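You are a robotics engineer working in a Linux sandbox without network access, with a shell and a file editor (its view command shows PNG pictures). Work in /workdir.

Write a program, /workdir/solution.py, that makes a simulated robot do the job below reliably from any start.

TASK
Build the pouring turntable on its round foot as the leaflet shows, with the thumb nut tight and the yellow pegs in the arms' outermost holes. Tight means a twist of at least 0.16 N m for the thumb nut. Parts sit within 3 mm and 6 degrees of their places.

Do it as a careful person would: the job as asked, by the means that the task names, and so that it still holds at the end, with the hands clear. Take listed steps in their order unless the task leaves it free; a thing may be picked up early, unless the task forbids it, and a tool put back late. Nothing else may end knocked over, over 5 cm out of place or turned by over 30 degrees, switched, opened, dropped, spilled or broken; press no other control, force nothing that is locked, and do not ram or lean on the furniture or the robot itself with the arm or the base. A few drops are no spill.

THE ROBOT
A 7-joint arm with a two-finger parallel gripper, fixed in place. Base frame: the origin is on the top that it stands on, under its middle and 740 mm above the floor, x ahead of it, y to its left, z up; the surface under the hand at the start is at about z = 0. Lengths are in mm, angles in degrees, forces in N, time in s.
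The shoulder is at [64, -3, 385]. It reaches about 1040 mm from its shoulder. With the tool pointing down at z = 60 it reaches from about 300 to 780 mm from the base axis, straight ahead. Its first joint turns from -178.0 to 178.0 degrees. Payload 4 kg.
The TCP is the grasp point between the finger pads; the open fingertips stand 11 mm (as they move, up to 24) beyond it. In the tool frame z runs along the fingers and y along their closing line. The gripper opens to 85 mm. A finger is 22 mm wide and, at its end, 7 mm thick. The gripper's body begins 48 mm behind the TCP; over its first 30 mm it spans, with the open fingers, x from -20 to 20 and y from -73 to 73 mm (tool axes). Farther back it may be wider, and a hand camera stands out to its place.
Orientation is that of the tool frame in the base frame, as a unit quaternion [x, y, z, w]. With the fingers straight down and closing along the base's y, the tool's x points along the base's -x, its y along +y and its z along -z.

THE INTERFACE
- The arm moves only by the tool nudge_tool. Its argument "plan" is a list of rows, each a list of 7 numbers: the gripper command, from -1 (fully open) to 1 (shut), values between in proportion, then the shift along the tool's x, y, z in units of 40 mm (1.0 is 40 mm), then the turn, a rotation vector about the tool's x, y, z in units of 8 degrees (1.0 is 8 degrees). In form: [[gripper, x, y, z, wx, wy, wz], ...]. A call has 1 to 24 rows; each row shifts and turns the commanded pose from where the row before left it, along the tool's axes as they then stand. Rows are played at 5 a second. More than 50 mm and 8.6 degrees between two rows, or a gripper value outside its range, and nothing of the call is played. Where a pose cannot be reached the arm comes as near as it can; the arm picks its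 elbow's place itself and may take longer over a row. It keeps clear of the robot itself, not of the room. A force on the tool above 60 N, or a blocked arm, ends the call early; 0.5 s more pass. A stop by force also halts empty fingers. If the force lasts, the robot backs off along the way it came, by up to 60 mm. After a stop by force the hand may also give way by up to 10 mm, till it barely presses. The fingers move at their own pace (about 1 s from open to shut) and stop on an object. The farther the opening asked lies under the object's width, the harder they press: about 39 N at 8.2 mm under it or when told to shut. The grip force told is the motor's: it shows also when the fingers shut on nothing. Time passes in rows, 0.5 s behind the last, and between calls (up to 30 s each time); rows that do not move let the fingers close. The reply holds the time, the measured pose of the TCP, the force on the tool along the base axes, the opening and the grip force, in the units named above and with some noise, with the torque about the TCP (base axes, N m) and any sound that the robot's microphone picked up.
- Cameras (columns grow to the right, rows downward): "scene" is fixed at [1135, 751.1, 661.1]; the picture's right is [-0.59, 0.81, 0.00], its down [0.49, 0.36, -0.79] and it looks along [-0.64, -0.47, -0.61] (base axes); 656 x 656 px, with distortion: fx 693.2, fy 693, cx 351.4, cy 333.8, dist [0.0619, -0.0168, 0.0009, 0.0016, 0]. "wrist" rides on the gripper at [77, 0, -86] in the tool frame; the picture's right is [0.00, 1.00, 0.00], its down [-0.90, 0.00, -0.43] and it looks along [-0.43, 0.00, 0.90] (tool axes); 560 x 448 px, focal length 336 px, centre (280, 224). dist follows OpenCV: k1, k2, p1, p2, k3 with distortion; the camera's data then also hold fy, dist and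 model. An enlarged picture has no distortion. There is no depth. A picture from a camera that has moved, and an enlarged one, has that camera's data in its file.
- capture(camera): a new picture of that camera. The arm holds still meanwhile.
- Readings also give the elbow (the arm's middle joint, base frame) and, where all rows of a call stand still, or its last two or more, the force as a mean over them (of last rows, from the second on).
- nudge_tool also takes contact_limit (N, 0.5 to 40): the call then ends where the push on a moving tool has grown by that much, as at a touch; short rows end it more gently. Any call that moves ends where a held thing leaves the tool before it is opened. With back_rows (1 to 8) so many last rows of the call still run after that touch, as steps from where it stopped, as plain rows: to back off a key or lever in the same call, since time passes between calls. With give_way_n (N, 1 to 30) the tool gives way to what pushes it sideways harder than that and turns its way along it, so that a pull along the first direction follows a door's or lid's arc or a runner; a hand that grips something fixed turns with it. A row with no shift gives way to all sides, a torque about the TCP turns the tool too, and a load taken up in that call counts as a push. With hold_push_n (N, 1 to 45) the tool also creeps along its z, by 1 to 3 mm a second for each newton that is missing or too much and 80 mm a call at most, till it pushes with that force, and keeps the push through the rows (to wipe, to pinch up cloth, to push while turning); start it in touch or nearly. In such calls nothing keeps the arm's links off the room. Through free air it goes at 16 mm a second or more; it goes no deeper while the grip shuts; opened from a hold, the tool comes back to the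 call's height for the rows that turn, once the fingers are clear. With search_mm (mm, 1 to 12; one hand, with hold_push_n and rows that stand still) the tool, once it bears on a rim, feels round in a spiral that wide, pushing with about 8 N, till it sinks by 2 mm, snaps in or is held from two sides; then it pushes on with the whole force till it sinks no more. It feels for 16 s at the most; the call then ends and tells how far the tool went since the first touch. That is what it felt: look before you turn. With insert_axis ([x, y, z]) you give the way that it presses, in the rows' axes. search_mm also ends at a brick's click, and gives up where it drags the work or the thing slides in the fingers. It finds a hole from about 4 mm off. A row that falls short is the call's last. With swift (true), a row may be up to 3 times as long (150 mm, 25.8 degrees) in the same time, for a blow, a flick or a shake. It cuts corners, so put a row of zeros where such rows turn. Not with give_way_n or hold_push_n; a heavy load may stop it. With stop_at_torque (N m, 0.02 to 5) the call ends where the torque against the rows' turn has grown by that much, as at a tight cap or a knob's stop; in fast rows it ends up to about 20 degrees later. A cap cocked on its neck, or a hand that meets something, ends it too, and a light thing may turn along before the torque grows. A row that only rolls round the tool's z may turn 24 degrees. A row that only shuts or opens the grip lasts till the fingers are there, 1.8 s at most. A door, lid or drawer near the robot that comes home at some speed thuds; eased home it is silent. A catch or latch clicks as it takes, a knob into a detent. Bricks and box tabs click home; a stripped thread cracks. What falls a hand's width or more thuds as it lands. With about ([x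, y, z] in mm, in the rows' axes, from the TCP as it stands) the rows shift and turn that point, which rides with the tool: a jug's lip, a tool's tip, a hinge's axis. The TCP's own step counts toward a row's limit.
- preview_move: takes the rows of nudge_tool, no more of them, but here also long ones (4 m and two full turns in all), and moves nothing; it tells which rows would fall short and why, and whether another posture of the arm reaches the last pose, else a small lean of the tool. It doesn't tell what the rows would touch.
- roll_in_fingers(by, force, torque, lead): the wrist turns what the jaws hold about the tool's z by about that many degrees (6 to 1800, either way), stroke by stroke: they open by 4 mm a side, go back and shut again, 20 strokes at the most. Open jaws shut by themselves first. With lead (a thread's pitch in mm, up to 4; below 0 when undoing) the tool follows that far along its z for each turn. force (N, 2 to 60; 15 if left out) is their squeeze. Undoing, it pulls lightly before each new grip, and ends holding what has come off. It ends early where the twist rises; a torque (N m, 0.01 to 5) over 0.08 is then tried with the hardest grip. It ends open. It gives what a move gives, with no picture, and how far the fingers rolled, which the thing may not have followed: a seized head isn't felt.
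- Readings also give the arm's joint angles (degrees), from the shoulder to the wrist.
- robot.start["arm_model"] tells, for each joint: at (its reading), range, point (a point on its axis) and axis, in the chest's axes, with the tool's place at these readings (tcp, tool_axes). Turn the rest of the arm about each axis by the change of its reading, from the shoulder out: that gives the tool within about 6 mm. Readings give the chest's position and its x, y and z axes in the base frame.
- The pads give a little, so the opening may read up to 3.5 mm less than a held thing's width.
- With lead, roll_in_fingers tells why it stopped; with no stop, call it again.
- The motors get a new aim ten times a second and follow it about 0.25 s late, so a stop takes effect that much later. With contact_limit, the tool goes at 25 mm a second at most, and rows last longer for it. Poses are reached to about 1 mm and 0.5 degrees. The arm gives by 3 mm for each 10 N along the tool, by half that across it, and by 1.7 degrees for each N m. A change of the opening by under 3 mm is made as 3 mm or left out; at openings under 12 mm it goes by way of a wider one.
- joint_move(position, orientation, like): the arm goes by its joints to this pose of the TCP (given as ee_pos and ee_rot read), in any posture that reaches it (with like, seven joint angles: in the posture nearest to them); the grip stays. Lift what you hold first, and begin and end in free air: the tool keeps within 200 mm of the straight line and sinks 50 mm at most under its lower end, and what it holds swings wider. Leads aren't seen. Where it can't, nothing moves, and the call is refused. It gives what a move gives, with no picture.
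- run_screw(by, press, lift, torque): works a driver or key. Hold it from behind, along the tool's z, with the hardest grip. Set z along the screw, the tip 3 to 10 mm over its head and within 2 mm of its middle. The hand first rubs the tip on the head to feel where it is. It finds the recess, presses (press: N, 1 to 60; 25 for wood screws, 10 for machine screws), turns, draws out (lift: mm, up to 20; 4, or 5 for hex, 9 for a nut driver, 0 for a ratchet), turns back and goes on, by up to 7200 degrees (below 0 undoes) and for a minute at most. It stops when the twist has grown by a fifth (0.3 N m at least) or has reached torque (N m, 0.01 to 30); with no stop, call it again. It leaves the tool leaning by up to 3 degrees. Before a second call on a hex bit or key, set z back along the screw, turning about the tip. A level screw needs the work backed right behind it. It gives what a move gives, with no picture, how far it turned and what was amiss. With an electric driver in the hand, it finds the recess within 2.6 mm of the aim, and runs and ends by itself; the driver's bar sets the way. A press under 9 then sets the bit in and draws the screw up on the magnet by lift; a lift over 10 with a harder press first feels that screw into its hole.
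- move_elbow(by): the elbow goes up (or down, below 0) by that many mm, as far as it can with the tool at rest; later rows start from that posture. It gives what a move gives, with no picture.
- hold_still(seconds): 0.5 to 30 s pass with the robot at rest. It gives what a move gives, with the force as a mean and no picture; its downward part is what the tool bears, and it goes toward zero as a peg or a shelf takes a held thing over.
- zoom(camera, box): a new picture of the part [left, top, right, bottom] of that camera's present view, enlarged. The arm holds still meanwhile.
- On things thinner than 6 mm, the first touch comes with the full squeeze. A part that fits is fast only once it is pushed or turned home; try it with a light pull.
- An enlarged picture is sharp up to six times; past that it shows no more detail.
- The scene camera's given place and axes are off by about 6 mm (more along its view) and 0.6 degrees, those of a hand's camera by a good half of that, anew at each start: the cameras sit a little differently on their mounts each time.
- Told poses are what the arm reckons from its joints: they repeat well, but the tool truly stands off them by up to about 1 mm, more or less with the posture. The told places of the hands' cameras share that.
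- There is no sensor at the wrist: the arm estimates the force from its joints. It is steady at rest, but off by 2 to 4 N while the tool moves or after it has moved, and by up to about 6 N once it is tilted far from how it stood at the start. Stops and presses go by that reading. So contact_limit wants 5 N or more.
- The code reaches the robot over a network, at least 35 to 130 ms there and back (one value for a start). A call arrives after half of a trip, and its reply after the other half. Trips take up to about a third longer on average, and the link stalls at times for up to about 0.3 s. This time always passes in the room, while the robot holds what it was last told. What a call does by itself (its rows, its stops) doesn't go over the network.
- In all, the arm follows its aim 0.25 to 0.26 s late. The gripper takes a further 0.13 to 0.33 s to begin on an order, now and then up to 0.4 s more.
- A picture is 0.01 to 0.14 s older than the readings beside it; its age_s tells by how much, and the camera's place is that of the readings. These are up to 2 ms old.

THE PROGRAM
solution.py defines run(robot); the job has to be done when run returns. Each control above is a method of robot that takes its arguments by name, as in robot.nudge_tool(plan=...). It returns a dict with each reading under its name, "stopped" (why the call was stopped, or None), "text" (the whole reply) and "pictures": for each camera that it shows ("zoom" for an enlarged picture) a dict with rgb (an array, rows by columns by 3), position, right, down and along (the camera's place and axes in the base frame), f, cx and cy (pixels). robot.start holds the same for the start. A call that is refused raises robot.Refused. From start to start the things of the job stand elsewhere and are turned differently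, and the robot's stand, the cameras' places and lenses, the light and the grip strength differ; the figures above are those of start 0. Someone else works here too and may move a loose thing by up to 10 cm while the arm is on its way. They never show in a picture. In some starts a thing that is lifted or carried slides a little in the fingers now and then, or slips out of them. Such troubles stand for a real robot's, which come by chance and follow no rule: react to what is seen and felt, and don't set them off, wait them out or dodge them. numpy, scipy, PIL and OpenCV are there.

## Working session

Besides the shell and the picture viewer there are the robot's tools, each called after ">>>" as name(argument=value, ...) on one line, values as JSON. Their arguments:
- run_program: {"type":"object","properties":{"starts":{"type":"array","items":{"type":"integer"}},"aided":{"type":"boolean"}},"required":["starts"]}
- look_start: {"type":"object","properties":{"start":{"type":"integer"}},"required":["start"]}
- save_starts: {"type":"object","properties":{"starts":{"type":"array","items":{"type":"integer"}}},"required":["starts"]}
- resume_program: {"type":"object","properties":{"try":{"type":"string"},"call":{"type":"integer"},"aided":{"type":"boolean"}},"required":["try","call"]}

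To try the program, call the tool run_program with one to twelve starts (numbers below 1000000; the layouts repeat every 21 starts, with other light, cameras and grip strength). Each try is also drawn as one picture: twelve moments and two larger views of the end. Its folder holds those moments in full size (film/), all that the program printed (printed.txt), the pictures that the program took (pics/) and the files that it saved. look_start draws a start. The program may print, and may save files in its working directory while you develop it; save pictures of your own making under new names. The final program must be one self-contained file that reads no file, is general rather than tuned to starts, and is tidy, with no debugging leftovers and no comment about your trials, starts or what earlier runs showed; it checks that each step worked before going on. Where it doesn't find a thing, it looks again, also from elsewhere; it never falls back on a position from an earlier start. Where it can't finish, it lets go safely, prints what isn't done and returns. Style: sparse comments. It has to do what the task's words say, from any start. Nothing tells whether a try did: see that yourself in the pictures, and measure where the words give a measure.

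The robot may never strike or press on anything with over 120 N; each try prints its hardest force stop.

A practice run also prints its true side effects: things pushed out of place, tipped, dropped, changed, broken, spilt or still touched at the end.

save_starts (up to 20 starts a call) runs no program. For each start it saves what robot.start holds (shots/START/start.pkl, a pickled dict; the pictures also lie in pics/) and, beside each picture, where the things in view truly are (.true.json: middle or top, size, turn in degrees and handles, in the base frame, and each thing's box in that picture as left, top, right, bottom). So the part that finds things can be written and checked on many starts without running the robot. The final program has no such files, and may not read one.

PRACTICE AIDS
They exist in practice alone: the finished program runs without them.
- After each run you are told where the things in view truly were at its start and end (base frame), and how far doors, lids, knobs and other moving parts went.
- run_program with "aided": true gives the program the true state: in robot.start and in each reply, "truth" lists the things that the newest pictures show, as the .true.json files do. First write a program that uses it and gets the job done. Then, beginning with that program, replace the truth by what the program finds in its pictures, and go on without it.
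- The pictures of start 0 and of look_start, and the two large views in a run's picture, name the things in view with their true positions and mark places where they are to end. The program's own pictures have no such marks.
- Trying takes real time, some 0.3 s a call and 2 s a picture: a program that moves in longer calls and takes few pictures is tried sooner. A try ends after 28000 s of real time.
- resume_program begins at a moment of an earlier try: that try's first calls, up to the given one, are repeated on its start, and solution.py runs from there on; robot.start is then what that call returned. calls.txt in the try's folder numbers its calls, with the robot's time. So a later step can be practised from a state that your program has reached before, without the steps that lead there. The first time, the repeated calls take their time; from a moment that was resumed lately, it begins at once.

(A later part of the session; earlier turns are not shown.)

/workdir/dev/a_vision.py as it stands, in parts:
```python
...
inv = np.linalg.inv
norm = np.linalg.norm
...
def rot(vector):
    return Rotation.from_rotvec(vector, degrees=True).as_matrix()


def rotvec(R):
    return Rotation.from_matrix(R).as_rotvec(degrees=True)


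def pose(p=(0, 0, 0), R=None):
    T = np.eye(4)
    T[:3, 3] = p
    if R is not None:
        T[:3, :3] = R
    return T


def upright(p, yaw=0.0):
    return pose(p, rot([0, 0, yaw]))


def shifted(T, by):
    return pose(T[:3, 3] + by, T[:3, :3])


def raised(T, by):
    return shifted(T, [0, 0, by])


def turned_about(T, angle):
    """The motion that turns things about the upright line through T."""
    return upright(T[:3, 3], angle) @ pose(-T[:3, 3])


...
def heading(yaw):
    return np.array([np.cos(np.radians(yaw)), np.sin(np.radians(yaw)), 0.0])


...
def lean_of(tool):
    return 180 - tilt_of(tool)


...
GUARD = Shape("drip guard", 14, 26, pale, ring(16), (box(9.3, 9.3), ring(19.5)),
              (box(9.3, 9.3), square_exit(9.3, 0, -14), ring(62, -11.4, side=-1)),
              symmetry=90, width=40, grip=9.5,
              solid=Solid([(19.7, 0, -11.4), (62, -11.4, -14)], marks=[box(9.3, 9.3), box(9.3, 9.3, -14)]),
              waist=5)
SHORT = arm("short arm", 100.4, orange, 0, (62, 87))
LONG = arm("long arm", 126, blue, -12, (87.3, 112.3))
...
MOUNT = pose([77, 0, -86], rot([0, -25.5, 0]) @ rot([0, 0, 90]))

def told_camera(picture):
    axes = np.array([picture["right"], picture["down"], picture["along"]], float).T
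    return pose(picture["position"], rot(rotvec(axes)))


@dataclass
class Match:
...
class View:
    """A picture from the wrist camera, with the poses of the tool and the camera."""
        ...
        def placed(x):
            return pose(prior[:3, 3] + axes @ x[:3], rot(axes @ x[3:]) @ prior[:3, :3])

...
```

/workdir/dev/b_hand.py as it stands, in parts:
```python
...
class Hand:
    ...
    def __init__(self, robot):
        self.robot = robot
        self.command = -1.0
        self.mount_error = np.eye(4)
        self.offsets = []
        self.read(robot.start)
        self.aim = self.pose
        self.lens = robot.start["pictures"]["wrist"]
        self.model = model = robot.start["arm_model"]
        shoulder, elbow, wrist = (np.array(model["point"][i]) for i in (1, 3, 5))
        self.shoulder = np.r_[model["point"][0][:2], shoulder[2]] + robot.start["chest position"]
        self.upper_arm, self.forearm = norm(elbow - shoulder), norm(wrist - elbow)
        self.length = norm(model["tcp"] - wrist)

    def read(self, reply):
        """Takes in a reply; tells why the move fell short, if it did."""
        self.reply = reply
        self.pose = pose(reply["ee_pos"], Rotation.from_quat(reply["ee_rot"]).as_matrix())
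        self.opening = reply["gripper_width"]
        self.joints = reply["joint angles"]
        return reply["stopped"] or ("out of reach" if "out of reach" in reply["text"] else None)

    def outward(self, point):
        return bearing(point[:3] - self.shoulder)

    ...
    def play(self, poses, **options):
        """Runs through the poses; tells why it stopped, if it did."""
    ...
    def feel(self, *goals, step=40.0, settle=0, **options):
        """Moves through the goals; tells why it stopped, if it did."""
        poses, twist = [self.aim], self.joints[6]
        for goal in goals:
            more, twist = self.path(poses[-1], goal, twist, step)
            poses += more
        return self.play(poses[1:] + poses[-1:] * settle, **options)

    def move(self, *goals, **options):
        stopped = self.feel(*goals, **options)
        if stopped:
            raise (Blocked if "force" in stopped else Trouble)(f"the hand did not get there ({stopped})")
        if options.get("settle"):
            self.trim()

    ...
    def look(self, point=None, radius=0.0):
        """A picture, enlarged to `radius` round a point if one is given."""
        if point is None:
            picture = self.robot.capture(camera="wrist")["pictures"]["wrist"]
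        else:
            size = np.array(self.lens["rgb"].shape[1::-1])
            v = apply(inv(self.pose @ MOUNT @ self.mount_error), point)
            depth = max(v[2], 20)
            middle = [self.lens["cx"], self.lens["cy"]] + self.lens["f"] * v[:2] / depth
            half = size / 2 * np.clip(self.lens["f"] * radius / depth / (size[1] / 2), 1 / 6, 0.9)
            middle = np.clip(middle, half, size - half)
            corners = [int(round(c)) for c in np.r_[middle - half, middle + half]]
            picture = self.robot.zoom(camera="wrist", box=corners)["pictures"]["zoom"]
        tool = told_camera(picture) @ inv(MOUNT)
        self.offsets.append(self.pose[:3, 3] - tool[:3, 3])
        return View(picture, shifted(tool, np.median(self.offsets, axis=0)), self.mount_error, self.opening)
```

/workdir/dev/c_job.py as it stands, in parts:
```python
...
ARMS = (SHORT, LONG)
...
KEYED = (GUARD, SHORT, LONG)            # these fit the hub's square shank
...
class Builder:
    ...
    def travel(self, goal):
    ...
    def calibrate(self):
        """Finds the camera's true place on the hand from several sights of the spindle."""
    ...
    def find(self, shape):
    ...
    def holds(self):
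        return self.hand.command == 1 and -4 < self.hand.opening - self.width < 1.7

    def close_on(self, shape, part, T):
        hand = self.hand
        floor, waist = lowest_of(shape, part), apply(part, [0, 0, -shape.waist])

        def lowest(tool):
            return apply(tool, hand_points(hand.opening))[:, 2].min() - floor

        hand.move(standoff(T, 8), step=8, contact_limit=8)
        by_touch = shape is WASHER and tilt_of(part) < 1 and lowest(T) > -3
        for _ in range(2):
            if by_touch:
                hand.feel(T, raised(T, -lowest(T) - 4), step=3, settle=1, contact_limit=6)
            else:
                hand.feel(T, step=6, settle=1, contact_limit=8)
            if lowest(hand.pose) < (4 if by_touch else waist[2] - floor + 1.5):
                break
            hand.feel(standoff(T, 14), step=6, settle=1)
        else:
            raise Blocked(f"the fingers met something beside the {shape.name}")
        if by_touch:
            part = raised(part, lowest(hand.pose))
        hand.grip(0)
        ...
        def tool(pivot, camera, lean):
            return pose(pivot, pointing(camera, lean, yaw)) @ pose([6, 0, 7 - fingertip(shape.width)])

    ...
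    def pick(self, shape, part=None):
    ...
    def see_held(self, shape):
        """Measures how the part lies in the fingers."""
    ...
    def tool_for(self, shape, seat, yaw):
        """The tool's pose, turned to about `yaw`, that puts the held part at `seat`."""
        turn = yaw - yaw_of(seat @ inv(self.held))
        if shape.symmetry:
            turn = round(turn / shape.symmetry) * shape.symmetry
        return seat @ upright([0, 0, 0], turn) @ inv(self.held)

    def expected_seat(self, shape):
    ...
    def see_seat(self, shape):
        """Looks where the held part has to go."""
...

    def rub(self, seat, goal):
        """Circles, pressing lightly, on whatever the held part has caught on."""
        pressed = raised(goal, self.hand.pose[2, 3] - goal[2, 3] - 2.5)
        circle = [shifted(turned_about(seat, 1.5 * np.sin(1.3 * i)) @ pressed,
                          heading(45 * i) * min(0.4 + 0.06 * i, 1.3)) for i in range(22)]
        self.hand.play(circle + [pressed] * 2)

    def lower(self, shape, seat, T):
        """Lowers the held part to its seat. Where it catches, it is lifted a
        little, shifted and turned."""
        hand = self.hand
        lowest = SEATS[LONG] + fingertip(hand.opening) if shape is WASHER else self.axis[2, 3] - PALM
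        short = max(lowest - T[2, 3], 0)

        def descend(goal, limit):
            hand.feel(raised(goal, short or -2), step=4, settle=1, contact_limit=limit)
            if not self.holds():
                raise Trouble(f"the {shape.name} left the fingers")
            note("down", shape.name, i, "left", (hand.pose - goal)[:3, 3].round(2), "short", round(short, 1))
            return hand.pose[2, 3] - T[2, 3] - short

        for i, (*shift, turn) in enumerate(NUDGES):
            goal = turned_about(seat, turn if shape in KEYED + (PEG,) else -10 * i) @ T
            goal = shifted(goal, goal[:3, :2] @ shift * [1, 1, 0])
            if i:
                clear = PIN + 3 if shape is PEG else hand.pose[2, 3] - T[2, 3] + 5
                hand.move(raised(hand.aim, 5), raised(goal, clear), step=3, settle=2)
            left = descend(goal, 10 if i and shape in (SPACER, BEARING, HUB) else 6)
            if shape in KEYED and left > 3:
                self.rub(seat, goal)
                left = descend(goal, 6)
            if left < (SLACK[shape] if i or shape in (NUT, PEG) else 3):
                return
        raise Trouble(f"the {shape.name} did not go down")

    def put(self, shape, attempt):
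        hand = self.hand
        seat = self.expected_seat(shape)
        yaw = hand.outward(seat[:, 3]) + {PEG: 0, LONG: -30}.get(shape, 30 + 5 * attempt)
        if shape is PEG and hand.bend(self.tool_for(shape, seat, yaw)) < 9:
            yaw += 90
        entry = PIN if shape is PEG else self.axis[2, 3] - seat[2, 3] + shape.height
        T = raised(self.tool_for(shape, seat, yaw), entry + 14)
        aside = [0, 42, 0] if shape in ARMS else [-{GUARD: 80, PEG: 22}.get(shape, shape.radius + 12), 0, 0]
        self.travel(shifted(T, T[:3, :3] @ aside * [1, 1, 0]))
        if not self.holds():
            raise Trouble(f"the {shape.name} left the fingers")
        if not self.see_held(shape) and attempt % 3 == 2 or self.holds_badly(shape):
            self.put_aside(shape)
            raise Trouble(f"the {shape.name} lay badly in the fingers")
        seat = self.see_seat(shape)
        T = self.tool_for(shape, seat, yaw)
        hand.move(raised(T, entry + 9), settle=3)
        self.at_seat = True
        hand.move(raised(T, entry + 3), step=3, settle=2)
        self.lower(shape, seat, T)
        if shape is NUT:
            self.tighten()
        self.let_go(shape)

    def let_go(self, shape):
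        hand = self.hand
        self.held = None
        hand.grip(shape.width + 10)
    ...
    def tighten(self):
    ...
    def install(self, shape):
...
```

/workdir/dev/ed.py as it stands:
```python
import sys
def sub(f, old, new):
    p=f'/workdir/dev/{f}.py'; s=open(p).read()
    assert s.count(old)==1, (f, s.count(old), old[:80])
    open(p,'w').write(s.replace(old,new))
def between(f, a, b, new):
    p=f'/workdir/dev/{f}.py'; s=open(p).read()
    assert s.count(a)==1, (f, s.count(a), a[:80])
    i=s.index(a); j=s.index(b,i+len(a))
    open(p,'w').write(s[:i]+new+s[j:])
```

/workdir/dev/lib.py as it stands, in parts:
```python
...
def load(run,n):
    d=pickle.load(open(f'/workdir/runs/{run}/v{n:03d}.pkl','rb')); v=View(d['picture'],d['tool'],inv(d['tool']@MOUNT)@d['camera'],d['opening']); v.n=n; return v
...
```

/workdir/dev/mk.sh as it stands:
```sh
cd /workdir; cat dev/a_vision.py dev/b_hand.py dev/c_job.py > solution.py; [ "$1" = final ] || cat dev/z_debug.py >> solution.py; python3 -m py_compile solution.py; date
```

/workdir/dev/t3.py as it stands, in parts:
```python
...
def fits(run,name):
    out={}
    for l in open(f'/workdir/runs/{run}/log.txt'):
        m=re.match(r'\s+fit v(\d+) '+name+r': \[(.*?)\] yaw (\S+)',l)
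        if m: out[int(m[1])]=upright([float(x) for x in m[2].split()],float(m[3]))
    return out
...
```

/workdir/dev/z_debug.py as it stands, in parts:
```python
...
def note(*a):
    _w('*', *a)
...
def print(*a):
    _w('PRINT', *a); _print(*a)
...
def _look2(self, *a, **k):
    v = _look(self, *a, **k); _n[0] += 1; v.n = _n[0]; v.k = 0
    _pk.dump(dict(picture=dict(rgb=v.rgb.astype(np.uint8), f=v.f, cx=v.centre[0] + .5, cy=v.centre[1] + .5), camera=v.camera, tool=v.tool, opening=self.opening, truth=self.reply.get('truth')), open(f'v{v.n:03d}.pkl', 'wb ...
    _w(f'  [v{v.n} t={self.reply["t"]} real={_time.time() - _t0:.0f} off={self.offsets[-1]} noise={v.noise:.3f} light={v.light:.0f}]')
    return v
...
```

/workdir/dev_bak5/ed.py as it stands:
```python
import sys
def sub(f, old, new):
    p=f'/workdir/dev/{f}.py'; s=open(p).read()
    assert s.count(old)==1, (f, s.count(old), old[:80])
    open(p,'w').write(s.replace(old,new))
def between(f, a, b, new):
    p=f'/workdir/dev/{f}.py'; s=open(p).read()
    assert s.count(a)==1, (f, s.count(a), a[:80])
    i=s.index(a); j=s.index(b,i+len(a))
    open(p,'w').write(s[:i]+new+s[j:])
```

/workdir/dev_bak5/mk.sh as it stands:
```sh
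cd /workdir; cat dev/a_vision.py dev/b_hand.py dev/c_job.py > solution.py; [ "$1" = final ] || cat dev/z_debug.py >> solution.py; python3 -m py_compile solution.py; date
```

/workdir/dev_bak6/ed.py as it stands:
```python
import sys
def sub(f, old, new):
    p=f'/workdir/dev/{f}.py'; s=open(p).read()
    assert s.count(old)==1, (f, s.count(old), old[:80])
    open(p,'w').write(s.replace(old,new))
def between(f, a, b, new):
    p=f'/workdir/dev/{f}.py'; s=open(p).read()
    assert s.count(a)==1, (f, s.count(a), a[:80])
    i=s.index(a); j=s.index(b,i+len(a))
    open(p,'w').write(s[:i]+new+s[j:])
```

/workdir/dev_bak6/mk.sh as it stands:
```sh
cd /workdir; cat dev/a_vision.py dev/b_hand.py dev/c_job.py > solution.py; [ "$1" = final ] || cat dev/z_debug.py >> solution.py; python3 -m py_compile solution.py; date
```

```bash
cd /workdir; cat > dev/t42.py <<'E'
import re,glob,sys,numpy as np,pickle
np.set_printoptions(suppress=True,precision=2,linewidth=220,sign=' ',floatmode='fixed')
def vec(s): return np.array(s.split(),float)
def R(a): a=np.radians(a); return np.array([[np.cos(a),np.sin(a)],[-np.sin(a),np.cos(a)]])
for r in sorted(glob.glob('runs/034_*')+glob.glob('runs/020_*')+glob.glob('runs/019_*')):
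    t=open(r+'/log.txt').read()
    if 'down long arm' not in t: continue
    pre,post=t.split('==== install long arm',1)
    ps=vec(re.findall(r'placed short arm \[([^\]]*)\]',pre)[-1])
    sy=float(re.findall(r'fit v\d+ short arm: \[[^\]]*\] yaw (\S+)',pre[pre.rfind('down short'):])[0])
    i=post.find('* down long arm'); head=post[:i]
    sh=re.findall(r'shank \[([^\]]*)\] (\S+)',head)[-1]
    yaw=float(re.findall(r"fit v\d+ hub's top: \[[^\]]*\] yaw (\S+)",head)[-1])
    hy=float(re.findall(r'yaw (\S+) F',head)[-1])
    yaw=hy+(yaw-hy+90)%180-90
    held=re.findall(r'held long arm expected \[([^\]]*)\] moved \[([^\]]*)\] \[([^\]]*)\] (\S+)',head)[-1]
    d=[vec(x) for x in re.findall(r'\* down long arm \d left \[([^\]]*)\]',post.split('==== install')[0].split('PRINT')[0] if 'PRINT' not in head else post)]
    print(r[5:].ljust(12),'short-shank',R(yaw)@(ps[:2]-vec(sh[0])[:2]),'dyaw %5.2f'%((sy-yaw+45)%90-45),'shank',R(yaw)@vec(sh[0])[:2],'moved',vec(held[1]),vec(held[2])[:2],'first',R(yaw)@d[0][:2],'%5.1f'%d[0][2],'n',len(d),'last',R(yaw)@d[-1][:2])
E
python3 dev/t42.py
cat > dev/t43.py <<'E'
import re,glob,sys,numpy as np,pickle
out=[]
for r in sorted(glob.glob('runs/034_*')+glob.glob('runs/033_*')):
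    A=[];b=[];ns=[]
    for l in open(r+'/log.txt'):
        m=re.search(r'\[v(\d+) .*off=\[([^\]]*)\]',l)
        if m and int(m[1])%3==0:
            try: T=pickle.load(open(f'{r}/v{int(m[1]):03d}.pkl','rb'))['tool']
            except Exception as e: continue
            A.append(np.c_[np.eye(3),T[:3,:3]]); b.append(np.array(m[2].split(),float)); ns.append(int(m[1]))
    if not A: continue
    A=np.vstack(A);b=np.concatenate(b)
    x=np.linalg.lstsq(A,b,rcond=None)[0]
    e=np.linalg.norm((A@x-b).reshape(-1,3),axis=1)
    print(r,len(e),np.percentile(e,[50,95,100]).round(2),ns[e.argmax()])
E
python3 dev/t43.py
```

```text
019_start10  short-shank [-0.02  0.01] dyaw  0.00 shank [-0.11  0.52] moved [ 0.22  0.28  2.93] [-2.02 -4.52] first [ 0.06  0.09]   4.9 n 2 last [ 0.01 -0.13]
019_start11  short-shank [-0.29  0.02] dyaw -0.10 shank [ 0.12  0.44] moved [ 0.34  0.31  1.58] [-2.22 -2.71] first [-0.26 -0.39]   5.7 n 8 last [-0.23  0.07]
019_start12  short-shank [ 0.05  0.02] dyaw -0.10 shank [-0.31  0.29] moved [-0.33  0.16 -0.25] [-0.23 -0.85] first [ 0.30 -0.14]   0.6 n 1 last [ 0.30 -0.14]
019_start13  short-shank [ 0.26 -0.05] dyaw  0.10 shank [-0.51  0.12] moved [ 0.00  0.17 -0.05] [ 0.40 -0.44] first [ 0.10  0.66]   0.2 n 1 last [ 0.10  0.66]
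019_start14  short-shank [ 0.13 -0.23] dyaw -0.00 shank [-0.46  0.03] moved [ 0.02  0.41  0.54] [-0.00 -0.94] first [ 0.19  0.29]  11.0 n 4 last [ 0.31  0.21]
019_start16  short-shank [ 0.08 -0.26] dyaw -0.10 shank [ 0.02  0.47] moved [ 0.00 -0.38 -0.01] [ 0.41 -0.29] first [-0.36  0.23]   0.1 n 1 last [-0.36  0.23]
020_start17  short-shank [ 0.30 -0.03] dyaw -0.00 shank [ 0.01  0.30] moved [ 0.19 -0.03 -0.53] [-0.09 -0.56] first [ 0.07  0.17]  11.4 n 2 last [ 0.10  0.90]
020_start18  short-shank [ 0.12 -0.04] dyaw  0.20 shank [-0.14 -0.22] moved [ 0.04  0.37 -0.36] [ 0.06 -0.90] first [ 0.47 -0.42]   5.6 n 2 last [-0.33 -0.53]
020_start21  short-shank [ 0.52 -0.35] dyaw  0.00 shank [ 0.25  0.27] moved [ 0.18  0.37  0.95] [-1.81 -1.43] first [ 0.84  0.73]   8.9 n 16 last [ 0.24  0.27]
020_start22  short-shank [-0.30 -0.15] dyaw -0.10 shank [ 0.18 -0.08] moved [ 0.46  0.21 -0.11] [-0.16 -0.58] first [ 0.15 -0.06]  11.7 n 2 last [-0.13  0.40]
020_start23  short-shank [-0.17  0.03] dyaw  0.20 shank [-0.31 -0.28] moved [-0.14  0.36 -0.12] [ 0.28 -0.47] first [-0.38  0.48]   5.7 n 9 last [ 0.37  0.14]
020_start24  short-shank [ 0.40  0.11] dyaw  0.10 shank [ 0.38  0.31] moved [-0.24  0.30 -0.07] [-0.32 -0.37] first [ 0.18  0.14]  11.6 n 4 last [-0.06 -0.06]
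020_start25  short-shank [ 0.34 -0.35] dyaw  0.10 shank [-0.37  0.39] moved [ 0.32  0.38  0.21] [ 0.62 -0.43] first [ 0.68 -0.19]  10.3 n 6 last [ 0.56  0.17]
020_start26  short-shank [ 0.34 -0.33] dyaw -0.10 shank [-0.09  0.63] moved [-0.34  0.33  0.28] [-0.38 -0.84] first [ 0.47  0.16]   4.8 n 2 last [ 0.03 -0.23]
020_start27  short-shank [ 0.23  0.05] dyaw -0.00 shank [ 0.16  0.17] moved [ 0.31  0.43 -0.38] [-0.35 -0.22] first [-0.62  0.59]   0.2 n 1 last [-0.62  0.59]
020_start28  short-shank [ 0.43  0.03] dyaw  0.10 shank [ 0.33  0.11] moved [ 0.16  0.30 -0.54] [-0.15 -0.75] first [ 0.51  0.35]   0.5 n 1 last [ 0.51  0.35]
020_start29  short-shank [ 0.37 -0.38] dyaw  0.00 shank [-0.27  0.18] moved [ 0.00  0.09  0.05] [ 0.28 -0.58] first [-0.09  0.35]  -0.5 n 1 last [-0.09  0.35]
034_start30  short-shank [ 0.32  0.14] dyaw  0.00 shank [ 0.21  0.05] moved [ 0.21 -0.06 -0.63] [-0.02 -0.61] first [-0.29  0.54]   0.5 n 1 last [-0.29  0.54]
034_start31  short-shank [ 0.31 -0.34] dyaw  0.10 shank [ 0.24  0.04] moved [ 0.15 -0.30 -0.27] [-0.12 -0.54] first [ 0.73 -0.86]   0.4 n 1 last [ 0.73 -0.86]
034_start32  short-shank [ 0.46 -0.19] dyaw  0.10 shank [ 0.17  0.38] moved [-0.16 -0.04  0.32] [ 0.73 -0.59] first [-0.15 -0.09]  -0.2 n 1 last [-0.15 -0.09]
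034_start33  short-shank [ 0.37 -0.37] dyaw -0.10 shank [ 0.16 -0.14] moved [-0.28  0.27 -0.50] [ 0.19 -0.50] first [-0.20  0.36]   5.8 n 2 last [ 0.65 -0.40]
034_start34  short-shank [ 0.05 -0.31] dyaw -0.10 shank [ 0.36  0.03] moved [ 0.33  0.01 -0.08] [-0.06 -1.11] first [ 0.36 -0.13]   0.6 n 1 last [ 0.36 -0.13]
034_start35  short-shank [ 0.12 -0.29] dyaw  0.20 shank [-0.40  0.43] moved [-0.11 -0.06  1.02] [-0.29 -1.12] first [ 0.44  0.33]  10.6 n 4 last [-0.15  0.23]
034_start36  short-shank [ 0.23  0.37] dyaw  0.00 shank [ 0.32 -0.35] moved [ 0.34 -0.39 -0.65] [-0.53 -0.38] first [ 0.60 -0.35]  10.6 n 16 last [ 0.92  0.51]
034_start37  short-shank [ 0.44 -0.13] dyaw -0.40 shank [ 0.14 -0.02] moved [ 0.57  0.22 -0.06] [ 0.42 -0.75] first [-0.43  0.23]  -0.1 n 1 last [-0.43  0.23]
034_start38  short-shank [-0.25 -0.14] dyaw  0.00 shank [-0.32  0.42] moved [-0.55 -0.28  0.22] [ 0.04 -0.40] first [ 0.04 -0.21]  11.7 n 2 last [-0.01  0.40]
034_start39  short-shank [ 0.29 -0.51] dyaw -0.30 shank [ 0.15  0.50] moved [ 0.01  0.24 -0.45] [ 0.74 -0.76] first [ 0.61  0.40]   5.4 n 2 last [ 0.20  0.05]
034_start40  short-shank [ 0.29 -0.24] dyaw  0.10 shank [ 0.22  0.48] moved [-0.06  0.08 -0.17] [-0.43 -0.20] first [-0.33 -0.36]   0.1 n 1 last [-0.33 -0.36]
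034_start42  short-shank [ 0.26 -0.12] dyaw -0.10 shank [-0.39  0.41] moved [ 0.63 -0.57  0.83] [-3.21 -2.76] first [ 0.17  0.03]  -0.7 n 1 last [ 0.17  0.03]
runs/033_start0 69 [0.28 0.45 0.59] 201
runs/033_start1 29 [0.24 0.36 0.38] 6
runs/033_start2 104 [0.23 0.45 0.56] 156
runs/033_start3 56 [0.25 0.46 0.53] 81
runs/033_start4 110 [0.21 0.38 0.48] 162
runs/033_start5 36 [0.25 0.36 0.51] 45
runs/033_start6 110 [0.22 0.47 0.74] 186
runs/033_start7 26 [0.24 0.37 0.44] 24
runs/034_start30 28 [0.25 0.38 0.41] 54
runs/034_start31 25 [0.26 0.47 0.55] 33
runs/034_start32 29 [0.24 0.47 0.48] 48
runs/034_start33 25 [0.22 0.33 0.41] 15
runs/034_start34 25 [0.24 0.44 0.72] 27
runs/034_start35 25 [0.28 0.51 0.6 ] 63
runs/034_start36 69 [0.24 0.41 0.46] 108
runs/034_start37 25 [0.2  0.39 0.42] 21
runs/034_start38 27 [0.25 0.44 0.47] 15
runs/034_start39 25 [0.24 0.47 0.58] 30
runs/034_start40 28 [0.25 0.54 0.58] 81
runs/034_start42 25 [0.26 0.49 0.49] 51
```

```bash
cd /workdir; cat > /tmp/e.py <<'E'
exec(open('/workdir/dev/ed.py').read())
sub('b_hand','''        tool = told_camera(picture) @ inv(MOUNT)
        self.offsets.append(self.pose[:3, 3] - tool[:3, 3])
        return View(picture, shifted(tool, np.median(self.offsets, axis=0)), self.mount_error, self.opening)''',
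'''        return View(picture, self.pose, self.mount_error, self.opening)''')
sub('b_hand','''        self.offsets = []
''','')
sub('a_vision','''def told_camera(picture):
    axes = np.array([picture["right"], picture["down"], picture["along"]], float).T
    return pose(picture["position"], rot(rotvec(axes)))


''','')
sub('z_debug',' off={self.offsets[-1]}','')
E
python3 /tmp/e.py; grep -n "told_camera" dev/*.py | grep -v '^dev/t[0-9]' ; grep -n " 183.3 s" runs/034_start36/calls.txt
cat > dev/x10.py <<'E'
import time as _t
rng = np.random.default_rng(1)
print_ = _print
r = robot.capture(camera='wrist'); note('capture keys', list(r))
def lowerB(seat, T, variant):
    hist = []
    def descend(goal, step):
        hand.feel(raised(goal, -2), step=step, settle=1, contact_limit=5)
        hist.append(round(hand.pose[2, 3] - T[2, 3], 1))
        return hist[-1]
    hand.move(raised(T, 15), step=4, settle=2, contact_limit=6)
    e0 = (hand.pose - T)[:2, 3].round(2)
    for i in range(4):
        left = descend(T, 2)
        if left < 2.5 or i == 3: break
        if variant == 'B':
            pressed = raised(T, left - 1.5)
            hand.play([shifted(pressed, heading(45 * k) * min(0.6 + 0.1 * k, 2.2)) for k in range(22)] + [pressed] * 2)
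        elif variant == 'D':
            pressed = raised(T, left)
            hand.play([shifted(pressed, heading(45 * k) * min(0.6 + 0.1 * k, 2.0)) for k in range(22)] + [pressed] * 2, hold_push_n=4)
            hand.aim = raised(pressed, hand.pose[2, 3] - pressed[2, 3])
            hist.append(('D', round(hand.pose[2, 3] - T[2, 3], 1)))
        else:
            hand.play([hand.aim] * 2, hold_push_n=7, search_mm=2.5)
            hand.aim = hand.pose
            hist.append(('C', round(hand.pose[2, 3] - T[2, 3], 1)))
    return e0, hist
def trials(variants, n, sigma=0.7):
    shape = LONG
    for k in range(n):
        if k % len(variants) == 0:
            a = rng.uniform(0, 360); off = heading(a) * rng.uniform(0.6, 1.3)
        variant = variants[k % len(variants)]
        seat = b.expected_seat(shape)
        yaw = hand.outward(seat[:, 3]) - 30
        entry = 29
        T = raised(b.tool_for(shape, seat, yaw), entry + 14)
        b.travel(shifted(T, T[:3, :3] @ [0, 42, 0] * [1, 1, 0]))
        b.see_held(shape)
        seat = b.see_seat(shape)
        b.placed[SHORT] = seat @ upright([0, 0, 0], -90)
        T = shifted(b.tool_for(shape, seat, yaw), off)
        hand.move(raised(T, entry + 9), settle=3)
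        t0 = hand.reply['t']
        e0, hist = lowerB(seat, T, variant)
        note('TRIAL', variant, 'off', off[:2].round(2), 'e0', e0, hist, 'dt', round(hand.reply['t'] - t0, 1), 'held lean', round(lean_of(inv(b.held)), 1), 'axis', b.axis[:2, 3].round(1))
        hand.move(raised(hand.aim, 20), raised(T, entry + 14), step=6)
        if not b.holds(): break
b.at_seat, b.put_by, b.failed, b.slides = False, None, [], 0
b.pick(LONG)
trials('BDC', 15)
todo.clear()
E
echo "/workdir/runs/034_start36/state_5.pkl /workdir/dev/x10.py" > dev/resume.txt; sh dev/mk.sh
```

```text
118:118 183.3 s nudge_tool
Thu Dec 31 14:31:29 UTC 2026
```

```bash
cd /workdir; sed -i 's/^b.pick(LONG)$/hand.mount_error = np.eye(4); b.calibrated = False; b.calibrate(); b.pick(LONG)/' dev/x10.py; tail -4 dev/x10.py
```

```text
b.at_seat, b.put_by, b.failed, b.slides = False, None, [], 0
hand.mount_error = np.eye(4); b.calibrated = False; b.calibrate(); b.pick(LONG)
trials('BDC', 15)
todo.clear()
```

>>> resume_program(try="runs/034_start36", call=118)

```text
start 36: the program ran to its end; ended at 560 s after 185 calls; force stops 0; side effects: sp long is still touched; picture: runs/035_start36/film.png
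truly, at the start (base frame, mm): turntable foot middle [466.0, 225.0, 52.0], turned 173.0 degrees; brass spacer middle [257.0, 396.0, 15.0], turned 172.0 degrees; thrust bearing middle [247.0, 327.0, 15.0], turned 172.0 degrees; turntable hub middle [235.0, 238.0, 27.0], turned -168.0 degrees; drip guard middle [107.0, 260.0, 16.0], turned -178.0 degrees; short turntable arm middle [783.0, 282.0, 15.0], turned -80.0 degrees; long turntable arm middle [862.0, 296.0, 15.0], turned -80.0 degrees; steel washer middle [171.0, 413.0, 19.0], turned 172.0 degrees; canvas peg middle [674.0, 354.0, 34.0], turned -170.0 degrees; canvas peg middle [684.0, 295.0, 34.0], turned -170.0 degrees; canvas peg middle [695.0, 236.0, 34.0], turned -170.0 degrees; canvas peg middle [706.0, 177.0, 34.0], turned -170.0 degrees; thumb nut middle [87.0, 409.0, 16.0], turned 172.0 degrees; parts board middle [159.0, 309.0, 9.0], turned 172.0 degrees
truly, at the end (base frame, mm): turntable foot middle [466.0, 225.0, 52.0], turned 173.0 degrees; turntable hub middle [466.0, 224.0, 69.0], turned -104.0 degrees; drip guard middle [466.0, 224.0, 68.0], turned 167.0 degrees; short turntable arm middle [465.0, 224.0, 81.0], turned -104.0 degrees; long turntable arm middle [466.0, 224.0, 156.0], turned 166.0 degrees; steel washer middle [171.0, 413.0, 19.0], turned 172.0 degrees; canvas peg middle [674.0, 354.0, 34.0], turned -170.0 degrees; canvas peg middle [684.0, 295.0, 34.0], turned -170.0 degrees; canvas peg middle [695.0, 236.0, 34.0], turned -170.0 degrees; canvas peg middle [706.0, 177.0, 34.0], turned -170.0 degrees; thumb nut middle [87.0, 409.0, 16.0], turned 172.0 degrees; turntable leaflet middle [493.0, -71.0, 133.0], turned -165.0 degrees; parts board middle [159.0, 309.0, 9.0],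 turned 172.0 degrees; parts board middle [773.0, 280.0, 12.0], turned -170.0 degrees
left []
```

```bash
cd /workdir; grep -E 'TRIAL|capture keys|calibration|PRINT|\* held' runs/035_start36/log.txt | cut -c1-330; tail -2 runs/035_start36/log.txt | cut -c1-200
```

```text
* capture keys ['stopped', 'text', 'taken', 'pictures']
* calibration [ -4.37   2.21  -8.14  -0.02  -0.22  -0.01 465.5  225.06 103.96] [-0.1 -0.1  1.1 -0.5  0.   0.1  0.6 -0.6  0.1  0.   0.7 -0.8]
* held long arm expected [32.18  0.61 14.42] moved [-0.32 -0.27  0.02] [-0.37 -0.24  0.1 ] 0.99
* TRIAL B off [-1.26 -0.09] e0 [ 0.27 -0.19] [np.float64(10.8), np.float64(5.4), np.float64(-0.3)] dt 17.2 held lean 5.6 axis [465.3 224.9]
* held long arm expected [31.86  0.35 14.44] moved [-0.03 -0.03 -0.32] [-0.57  0.55  0.05] 0.98
* TRIAL D off [-1.26 -0.09] e0 [-0.11  0.35] [np.float64(5.6), ('D', np.float64(-0.2)), np.float64(-0.2)] dt 10.7 held lean 5.0 axis [465.5 224.9]
* held long arm expected [31.83  0.32 14.11] moved [ 0.   -0.   -0.02] [-0.23 -0.04  0.04] 0.98
* TRIAL C off [-1.26 -0.09] e0 [-0.17 -0.22] [np.float64(10.2), ('C', np.float64(-0.5)), np.float64(-0.6)] dt 22.8 held lean 4.8 axis [465.4 224.9]
* held long arm expected [31.83  0.31 14.1 ] moved [-0.05 -0.02 -0.26] [-0.39  0.4   0.04] 0.98
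* TRIAL B off [0.78 0.99] e0 [0.17 0.13] [np.float64(11.6), np.float64(6.4), np.float64(-0.2)] dt 17.4 held lean 4.3 axis [465.3 224.9]
* held long arm expected [31.78  0.29 13.84] moved [-0.03  0.01  0.02] [-0.31  0.05  0.05] 1.0
* TRIAL D off [0.78 0.99] e0 [0.28 0.13] [np.float64(11.5), ('D', np.float64(1.9)), np.float64(-0.2)] dt 10.1 held lean 4.0 axis [465.2 224.9]
* held long arm expected [31.75  0.3  13.85] moved [ 0.01  0.   -0.22] [-0.17  0.17  0.02] 0.98
* TRIAL C off [0.78 0.99] e0 [-0.26  0.04] [np.float64(11.0), ('C', np.float64(-1.4)), np.float64(-0.3)] dt 14.5 held lean 3.8 axis [465.4 224.9]
* held long arm expected [31.76  0.3  13.64] moved [-0.07 -0.1  -0.4 ] [-0.59  0.68 -0.1 ] 0.97
* TRIAL B off [-0.34  0.83] e0 [-0.45 -0.35] [np.float64(5.0), np.float64(-0.2)] dt 11.0 held lean 3.3 axis [465.3 224.9]
* held long arm expected [31.68  0.2  13.23] moved [-0.   -0.   -0.06] [-0.15  0.06  0.05] 1.0
* TRIAL D off [-0.34  0.83] e0 [0.42 0.14] [np.float64(5.4), ('D', np.float64(-0.3)), np.float64(-0.2)] dt 10.8 held lean 3.2 axis [465.3 224.6]
* held long arm expected [31.68  0.2  13.17] moved [-0.    0.01 -0.06] [-0.09  0.08  0.03] 0.99
* TRIAL C off [-0.34  0.83] e0 [-0.02 -0.24] [np.float64(-0.2)] dt 4.7 held lean 3.1 axis [465.6 224.7]
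* held long arm expected [31.67  0.21 13.11] moved [ 0.01  0.01 -0.  ] [-0.04 -0.01  0.02] 0.98
* TRIAL B off [ 0.42 -0.78] e0 [-0.24  0.4 ] [np.float64(11.6), np.float64(5.5), np.float64(5.3), np.float64(-0.4)] dt 23.9 held lean 3.0 axis [465.3 224.8]
* held long arm expected [31.68  0.22 13.1 ] moved [-0.05 -0.04 -0.11] [-0.44  0.24  0.05] 1.0
* TRIAL D off [ 0.42 -0.78] e0 [-0.14  0.35] [np.float64(11.5), ('D', np.float64(-0.4)), np.float64(-0.3)] dt 10.4 held lean 2.7 axis [465.5 224.9]
* held long arm expected [31.63  0.19 12.99] moved [ 0.01 -0.01 -0.06] [-0.01  0.03  0.01] 0.98
* TRIAL C off [ 0.42 -0.78] e0 [ 0.09 -0.17] [np.float64(5.6), ('C', np.float64(5.0)), np.float64(5.4), ('C', np.float64(-0.8)), np.float64(-0.8)] dt 36.9 held lean 2.7 axis [465.4 225.1]
* held long arm expected [31.65  0.18 12.94] moved [-0.17 -0.13 -0.61] [-0.68  0.86 -0.16] 0.98
* TRIAL B off [-0.59 -0.19] e0 [ 0.16 -0.02] [np.float64(4.4), np.float64(-0.2)] dt 11.0 held lean 2.6 axis [465.4 224.9]
* held long arm expected [31.47  0.05 12.33] moved [-0.01  0.02 -0.01] [-0.24  0.01  0.04] 0.99
* TRIAL D off [-0.59 -0.19] e0 [ 0.05 -0.02] [np.float64(4.6), ('D', np.float64(-0.1)), np.float64(-0.2)] dt 10.7 held lean 2.4 axis [465.4 224.7]
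* held long arm expected [31.46  0.07 12.31] moved [ 0.    0.01 -0.  ] [-0.04  0.02  0.08] 1.0
* TRIAL C off [-0.59 -0.19] e0 [-0.03 -0.06] [np.float64(-0.4)] dt 4.7 held lean 2.4 axis [465.5 225.1]
PRINT left []
  >> t 560.0 [435.5, 233.1, 175.5] yaw -14 F [-2.8, 0.3, -2.0] w 31.8 j [52, 39, 31, 103, -26, 47, -21] 
PRINT left []
```

```bash
cd /workdir; cat > /tmp/e.py <<'E'
exec(open('/workdir/dev/ed.py').read())
between('c_job','    def rub(self','    def lower(self','''    def rub(self, seat, goal):
        """Circles under a light push, so that the held part sinks where it fits."""
        hand = self.hand
        level = raised(goal, hand.pose[2, 3] - goal[2, 3])
        circle = [shifted(turned_about(seat, 1.5 * np.sin(1.3 * i)) @ level, heading(45 * i) * min(0.6 + 0.1 * i, 2))
                  for i in range(22)]
        hand.play(circle + [level] * 2, hold_push_n=4, insert_axis=(-level[2, :3]).tolist())
        hand.aim = raised(hand.aim, hand.pose[2, 3] - hand.aim[2, 3])

''')
sub('c_job','''hand.feel(raised(goal, short or -2), step=4, settle=1, contact_limit=limit)''','''hand.feel(raised(goal, short or -2), step=2 if shape in ARMS else 4, settle=1, contact_limit=limit)''')
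sub('c_job','''            if shape in KEYED and left > 3:
                self.rub(seat, goal)
                left = descend(goal, 6)
''','''            for _ in range(2):
                if shape in KEYED and left > 2.5:
                    self.rub(seat, goal)
                    left = descend(goal, 6)
''')
sub('c_job','''            self.tighten()
        self.let_go(shape)

    def let_go''','''            self.tighten()
        self.let_go(shape)
        if shape in KEYED:
            self.put_by = raised(seat, 6)

    def let_go''')
E
python3 /tmp/e.py; sed -n '/def rub/,/def put(/p' dev/c_job.py; grep -n " 104.0 s" runs/034_start36/calls.txt
cat > dev/x11.py <<'E'
rng = np.random.default_rng(2)
def trials(shape, n):
    b.at_seat, b.put_by, b.failed, b.slides = False, None, [], 0
    b.pick(shape)
    for k in range(n):
        off = heading(rng.uniform(0, 360)) * rng.uniform(0.8, 1.8); dy = rng.uniform(-1.5, 1.5) * (1 if shape is not LONG else 0.5)
        seat = b.expected_seat(shape)
        yaw = hand.outward(seat[:, 3]) + (-30 if shape is LONG else 30)
        entry = 104 - seat[2, 3] + shape.height
        T = raised(b.tool_for(shape, seat, yaw), entry + 14)
        b.travel(shifted(T, T[:3, :3] @ ([0, 42, 0] if shape in ARMS else [-80, 0, 0]) * [1, 1, 0]))
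        b.see_held(shape)
        seat = b.see_seat(shape)
        T = shifted(turned_about(seat, dy) @ b.tool_for(shape, seat, yaw), off)
        hand.move(raised(T, entry + 9), settle=3)
        hand.move(raised(T, entry + 3), step=3, settle=2)
        t0 = hand.reply['t']
        try: b.lower(shape, seat, T); ok = True
        except Trouble as e: ok = str(e)
        note('TRIAL', shape.name, ok, 'off', off[:2].round(2), round(dy, 1), 'dt', round(hand.reply['t'] - t0, 1), 'held lean', round(lean_of(inv(b.held)), 1), 'axis', b.axis[:2, 3].round(1))
        hand.move(raised(hand.aim, 20), raised(T, entry + 14), step=6)
        if not b.holds(): break
    assert b.install(shape)
hand.mount_error = np.eye(4); b.calibrated = False; b.calibrate()
trials(GUARD, 5); trials(SHORT, 5); trials(LONG, 7)
todo.clear()
E
echo "/workdir/runs/034_start36/state_3.pkl /workdir/dev/x11.py" > dev/resume.txt; sh dev/mk.sh
```

```text
    def rub(self, seat, goal):
        """Circles under a light push, so that the held part sinks where it fits."""
        hand = self.hand
        level = raised(goal, hand.pose[2, 3] - goal[2, 3])
        circle = [shifted(turned_about(seat, 1.5 * np.sin(1.3 * i)) @ level, heading(45 * i) * min(0.6 + 0.1 * i, 2))
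                  for i in range(22)]
        hand.play(circle + [level] * 2, hold_push_n=4, insert_axis=(-level[2, :3]).tolist())
        hand.aim = raised(hand.aim, hand.pose[2, 3] - hand.aim[2, 3])

    def lower(self, shape, seat, T):
        """Lowers the held part to its seat. Where it catches, it is lifted a
        little, shifted and turned."""
        hand = self.hand
        lowest = SEATS[LONG] + fingertip(hand.opening) if shape is WASHER else self.axis[2, 3] - PALM
        short = max(lowest - T[2, 3], 0)

        def descend(goal, limit):
            hand.feel(raised(goal, short or -2), step=2 if shape in ARMS else 4, settle=1, contact_limit=limit)
            if not self.holds():
                raise Trouble(f"the {shape.name} left the fingers")
            note("down", shape.name, i, "left", (hand.pose - goal)[:3, 3].round(2), "short", round(short, 1))
            return hand.pose[2, 3] - T[2, 3] - short

        for i, (*shift, turn) in enumerate(NUDGES):
            goal = turned_about(seat, turn if shape in KEYED + (PEG,) else -10 * i) @ T
            goal = shifted(goal, goal[:3, :2] @ shift * [1, 1, 0])
            if i:
                clear = PIN + 3 if shape is PEG else hand.pose[2, 3] - T[2, 3] + 5
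                hand.move(raised(hand.aim, 5), raised(goal, clear), step=3, settle=2)
            left = descend(goal, 10 if i and shape in (SPACER, BEARING, HUB) else 6)
            for _ in range(2):
                if shape in KEYED and left > 2.5:
                    self.rub(seat, goal)
                    left = descend(goal, 6)
            if left < (SLACK[shape] if i or shape in (NUT, PEG) else 3):
                return
        raise Trouble(f"the {shape.name} did not go down")

    def put(self, shape, attempt):
69:69 104.0 s nudge_tool
70:70 104.0 s zoom
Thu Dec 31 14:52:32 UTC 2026
```

>>> resume_program(try="runs/034_start36", call=69)

```text
start 36: the program ran to its end; ended at 526 s after 244 calls; force stops 0; side effects: none; picture: runs/036_start36/film.png
truly, at the start (base frame, mm): turntable foot middle [466.0, 225.0, 52.0], turned 173.0 degrees; brass spacer middle [257.0, 396.0, 15.0], turned 172.0 degrees; thrust bearing middle [247.0, 327.0, 15.0], turned 172.0 degrees; turntable hub middle [235.0, 238.0, 27.0], turned -168.0 degrees; drip guard middle [107.0, 260.0, 16.0], turned -178.0 degrees; short turntable arm middle [783.0, 282.0, 15.0], turned -80.0 degrees; long turntable arm middle [862.0, 296.0, 15.0], turned -80.0 degrees; steel washer middle [171.0, 413.0, 19.0], turned 172.0 degrees; canvas peg middle [674.0, 354.0, 34.0], turned -170.0 degrees; canvas peg middle [684.0, 295.0, 34.0], turned -170.0 degrees; canvas peg middle [695.0, 236.0, 34.0], turned -170.0 degrees; canvas peg middle [706.0, 177.0, 34.0], turned -170.0 degrees; thumb nut middle [87.0, 409.0, 16.0], turned 172.0 degrees; parts board middle [159.0, 309.0, 9.0], turned 172.0 degrees
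truly, at the end (base frame, mm): turntable foot middle [466.0, 225.0, 52.0], turned 173.0 degrees; turntable hub middle [466.0, 225.0, 69.0], turned -105.0 degrees; drip guard middle [466.0, 225.0, 68.0], turned 165.0 degrees; short turntable arm middle [466.0, 225.0, 81.0], turned -105.0 degrees; long turntable arm middle [466.0, 225.0, 81.0], turned 165.0 degrees; steel washer middle [171.0, 413.0, 19.0], turned 172.0 degrees; canvas peg middle [674.0, 354.0, 34.0], turned -170.0 degrees; canvas peg middle [684.0, 295.0, 34.0], turned -170.0 degrees; canvas peg middle [695.0, 236.0, 34.0], turned -170.0 degrees; canvas peg middle [706.0, 177.0, 34.0], turned -170.0 degrees; thumb nut middle [87.0, 409.0, 16.0], turned 172.0 degrees; turntable leaflet middle [493.0, -71.0, 133.0], turned -165.0 degrees; parts board middle [159.0, 309.0, 9.0], turned 172.0 degrees; parts board middle [773.0, 280.0, 12.0], turned -170.0 degrees
left []
```

```bash
cd /workdir; grep -E 'TRIAL|PRINT|\* held|\* down|\* placed' runs/036_start36/log.txt | cut -c1-170
```

```text
* held drip guard expected [-1.79  0.   14.08] moved [ 0.77 -0.05 -0.78] [-0.   -0.   -0.47] 0.99
* down drip guard 0 left [-0.   -0.52  0.58] short 0
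* TRIAL drip guard True off [-0.08  1.1 ] 0.9 dt 3.6 held lean 9.9 axis [465.5 224.7]
* held drip guard expected [-1.02 -0.05 13.3 ] moved [-0.08 -0.    0.1 ] [-0.    0.   -0.01] 0.99
* down drip guard 0 left [ 0.42 -0.25 27.19] short 0
* down drip guard 0 left [-0.38 -0.05  0.29] short 0
* TRIAL drip guard True off [1.17 0.76] 0.7 dt 9.2 held lean 9.9 axis [465.5 224.8]
* held drip guard expected [-1.09 -0.05 13.4 ] moved [ 0.1  -0.04 -0.2 ] [-0.   -0.    0.04] 0.99
* down drip guard 0 left [0.08 0.19 0.47] short 0
* TRIAL drip guard True off [0.33 0.79] -0.7 dt 3.5 held lean 9.9 axis [465.6 224.9]
* held drip guard expected [-0.99 -0.09 13.2 ] moved [ 0.04 -0.01 -0.08] [-0.  -0.   0.1] 0.98
* down drip guard 0 left [-0.46  0.04 27.34] short 0
* down drip guard 0 left [0.04 1.04 0.64] short 0
* TRIAL drip guard True off [-0.75 -1.14] -1.0 dt 9.2 held lean 9.9 axis [465.2 224.7]
* held drip guard expected [-0.95 -0.09 13.12] moved [ 0.06 -0.   -0.09] [-0.   -0.    0.08] 0.99
* down drip guard 0 left [ 0.85 -0.26  0.72] short 0
* TRIAL drip guard True off [-1.34  0.6 ] -0.2 dt 3.5 held lean 9.9 axis [465.3 225.1]
* held drip guard expected [-0.89 -0.1  13.03] moved [ 0.07 -0.01 -0.09] [-0.   -0.    0.01] 0.99
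* down drip guard 0 left [0.64 0.54 0.89] short 0
* placed drip guard [-0.07 -0.16  0.31] 0.7 [0.62 0.49 1.  ]
* held short arm expected [32.61  0.98 15.98] moved [ 0.05 -0.18 -0.21] [-0.92 -0.51  0.3 ] 0.8
* down short arm 0 left [ 0.57  0.6  -0.25] short 0
* TRIAL short arm True off [-1.18 -1.31] 0.5 dt 4.2 held lean 8.8 axis [465.4 224.9]
* held short arm expected [32.65  0.8  15.77] moved [-0.02 -0.09  0.03] [-0.25 -0.05 -0.03] 0.79
* down short arm 0 left [ 0.59 -0.26  0.13] short 0
* TRIAL short arm True off [-0.77  0.62] -0.5 dt 4.2 held lean 8.5 axis [465.4 224.9]
* held short arm expected [32.64  0.71 15.79] moved [ 0.01 -0.05 -0.03] [-0.13 -0.03 -0.08] 0.84
* down short arm 0 left [ 0.77 -0.56 12.36] short 0
* down short arm 0 left [ 1.07 -0.06 -0.04] short 0
* TRIAL short arm True off [-1.69 -0.12] 0.8 dt 9.6 held lean 8.4 axis [465.4 225. ]
* held short arm expected [32.64  0.66 15.76] moved [-0.01 -0.04 -0.01] [-0.15  0.08 -0.06] 0.79
* down short arm 0 left [ 0.2  -0.33 12.72] short 0
* down short arm 0 left [ 0.4  -0.93  0.22] short 0
* TRIAL short arm True off [-0.72  1.57] -0.1 dt 9.4 held lean 8.3 axis [465.5 225. ]
* held short arm expected [32.63  0.61 15.75] moved [-0.01 -0.05 -0.03] [-0.28  0.07 -0.05] 0.82
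* down short arm 0 left [ 0.46 -0.22 -0.11] short 0
* TRIAL short arm True off [-0.31 -0.85] -1.2 dt 4.4 held lean 8.0 axis [465.3 225. ]
* held short arm expected [32.62  0.56 15.72] moved [ 0.04 -0.   -0.09] [-0.06  0.03 -0.08] 0.82
* down short arm 0 left [ 0.94 -0.04  0.17] short 0
* placed short arm [ 0.34 -0.07  0.14] 0.65 [0.71 1.   1.   0.03 0.24 0.82  nan 0.78]
* held long arm expected [32.03  0.67 14.82] moved [ 0.26 -0.09 -0.49] [-0.49 -0.31 -0.19] 0.98
* down long arm 0 left [0.82 0.25 6.77] short 0
* down long arm 0 left [-0.08 -0.35  0.27] short 0
* TRIAL long arm True off [0.5  1.61] 0.3 dt 10.6 held lean 6.1 axis [465.3 224.9]
* held long arm expected [32.29  0.59 14.33] moved [ 0.03 -0.05  0.03] [-0.31 -0.13  0.01] 0.99
* down long arm 0 left [ 0.67 -0.25 12.  ] short 0
* down long arm 0 left [-0.43  0.35  5.9 ] short 0
* down long arm 0 left [-0.43  0.25  5.8 ] short 0
* down long arm 1 left [1.17 0.55 6.5 ] short 0
* down long arm 1 left [-0.53  0.45  0.2 ] short 0
* TRIAL long arm True off [ 0.84 -1.17] -0.1 dt 26.0 held lean 5.8 axis [465.4 225. ]
* held long arm expected [32.32  0.54 14.36] moved [-0.06 -0.06 -0.08] [-0.5   0.11 -0.08] 0.99
* down long arm 0 left [ 0.28 -0.1  10.  ] short 0
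* down long arm 0 left [-0.42  0.5  -0.4 ] short 0
* TRIAL long arm True off [-1.39 -0.14] 0.5 dt 9.6 held lean 5.3 axis [465.4 224.8]
* held long arm expected [32.26  0.48 14.28] moved [-0.14 -0.18 -0.75] [-1.13  1.39 -0.13] 1.0
* down long arm 0 left [ 0.29  0.06 11.13] short 0
* down long arm 0 left [ 1.19 -0.04  0.03] short 0
* TRIAL long arm True off [-1.57  0.64] 0.2 dt 9.8 held lean 4.0 axis [465.1 224.9]
* held long arm expected [32.11  0.29 13.53] moved [ 0.   -0.01 -0.25] [-0.18  0.37 -0.01] 0.98
* down long arm 0 left [ 0.21 -0.74 12.07] short 0
* down long arm 0 left [-0.19  0.36  0.07] short 0
* TRIAL long arm True off [ 0.62 -1.14] 0.3 dt 9.8 held lean 3.9 axis [465.3 225.3]
* held long arm expected [32.11  0.29 13.27] moved [ 0.02 -0.01 -0.12] [-0.09  0.13  0.02] 0.99
* down long arm 0 left [ 0.46  0.34 11.61] short 0
* down long arm 0 left [0.16 0.04 0.01] short 0
* TRIAL long arm True off [-0.7   1.12] -0.4 dt 9.9 held lean 3.8 axis [465.2 224.8]
* held long arm expected [32.13  0.27 13.16] moved [-0.03 -0.   -0.03] [-0.2   0.11  0.01] 0.99
* down long arm 0 left [-0.09  0.47 11.87] short 0
* down long arm 0 left [-0.29 -0.23  0.17] short 0
* TRIAL long arm True off [0.68 0.5 ] 0.3 dt 9.7 held lean 3.6 axis [465.4 225.1]
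* held long arm expected [32.1   0.27 13.13] moved [ 0.02  0.01 -0.03] [-0.06  0.    0.05] 1.0
* down long arm 0 left [-0.35  0.47 -0.  ] short 0
* placed long arm [ 0.05  0.4  -0.71] 0.76 [0.99 0.96 0.09 1.    nan  nan  nan]
PRINT left []
```

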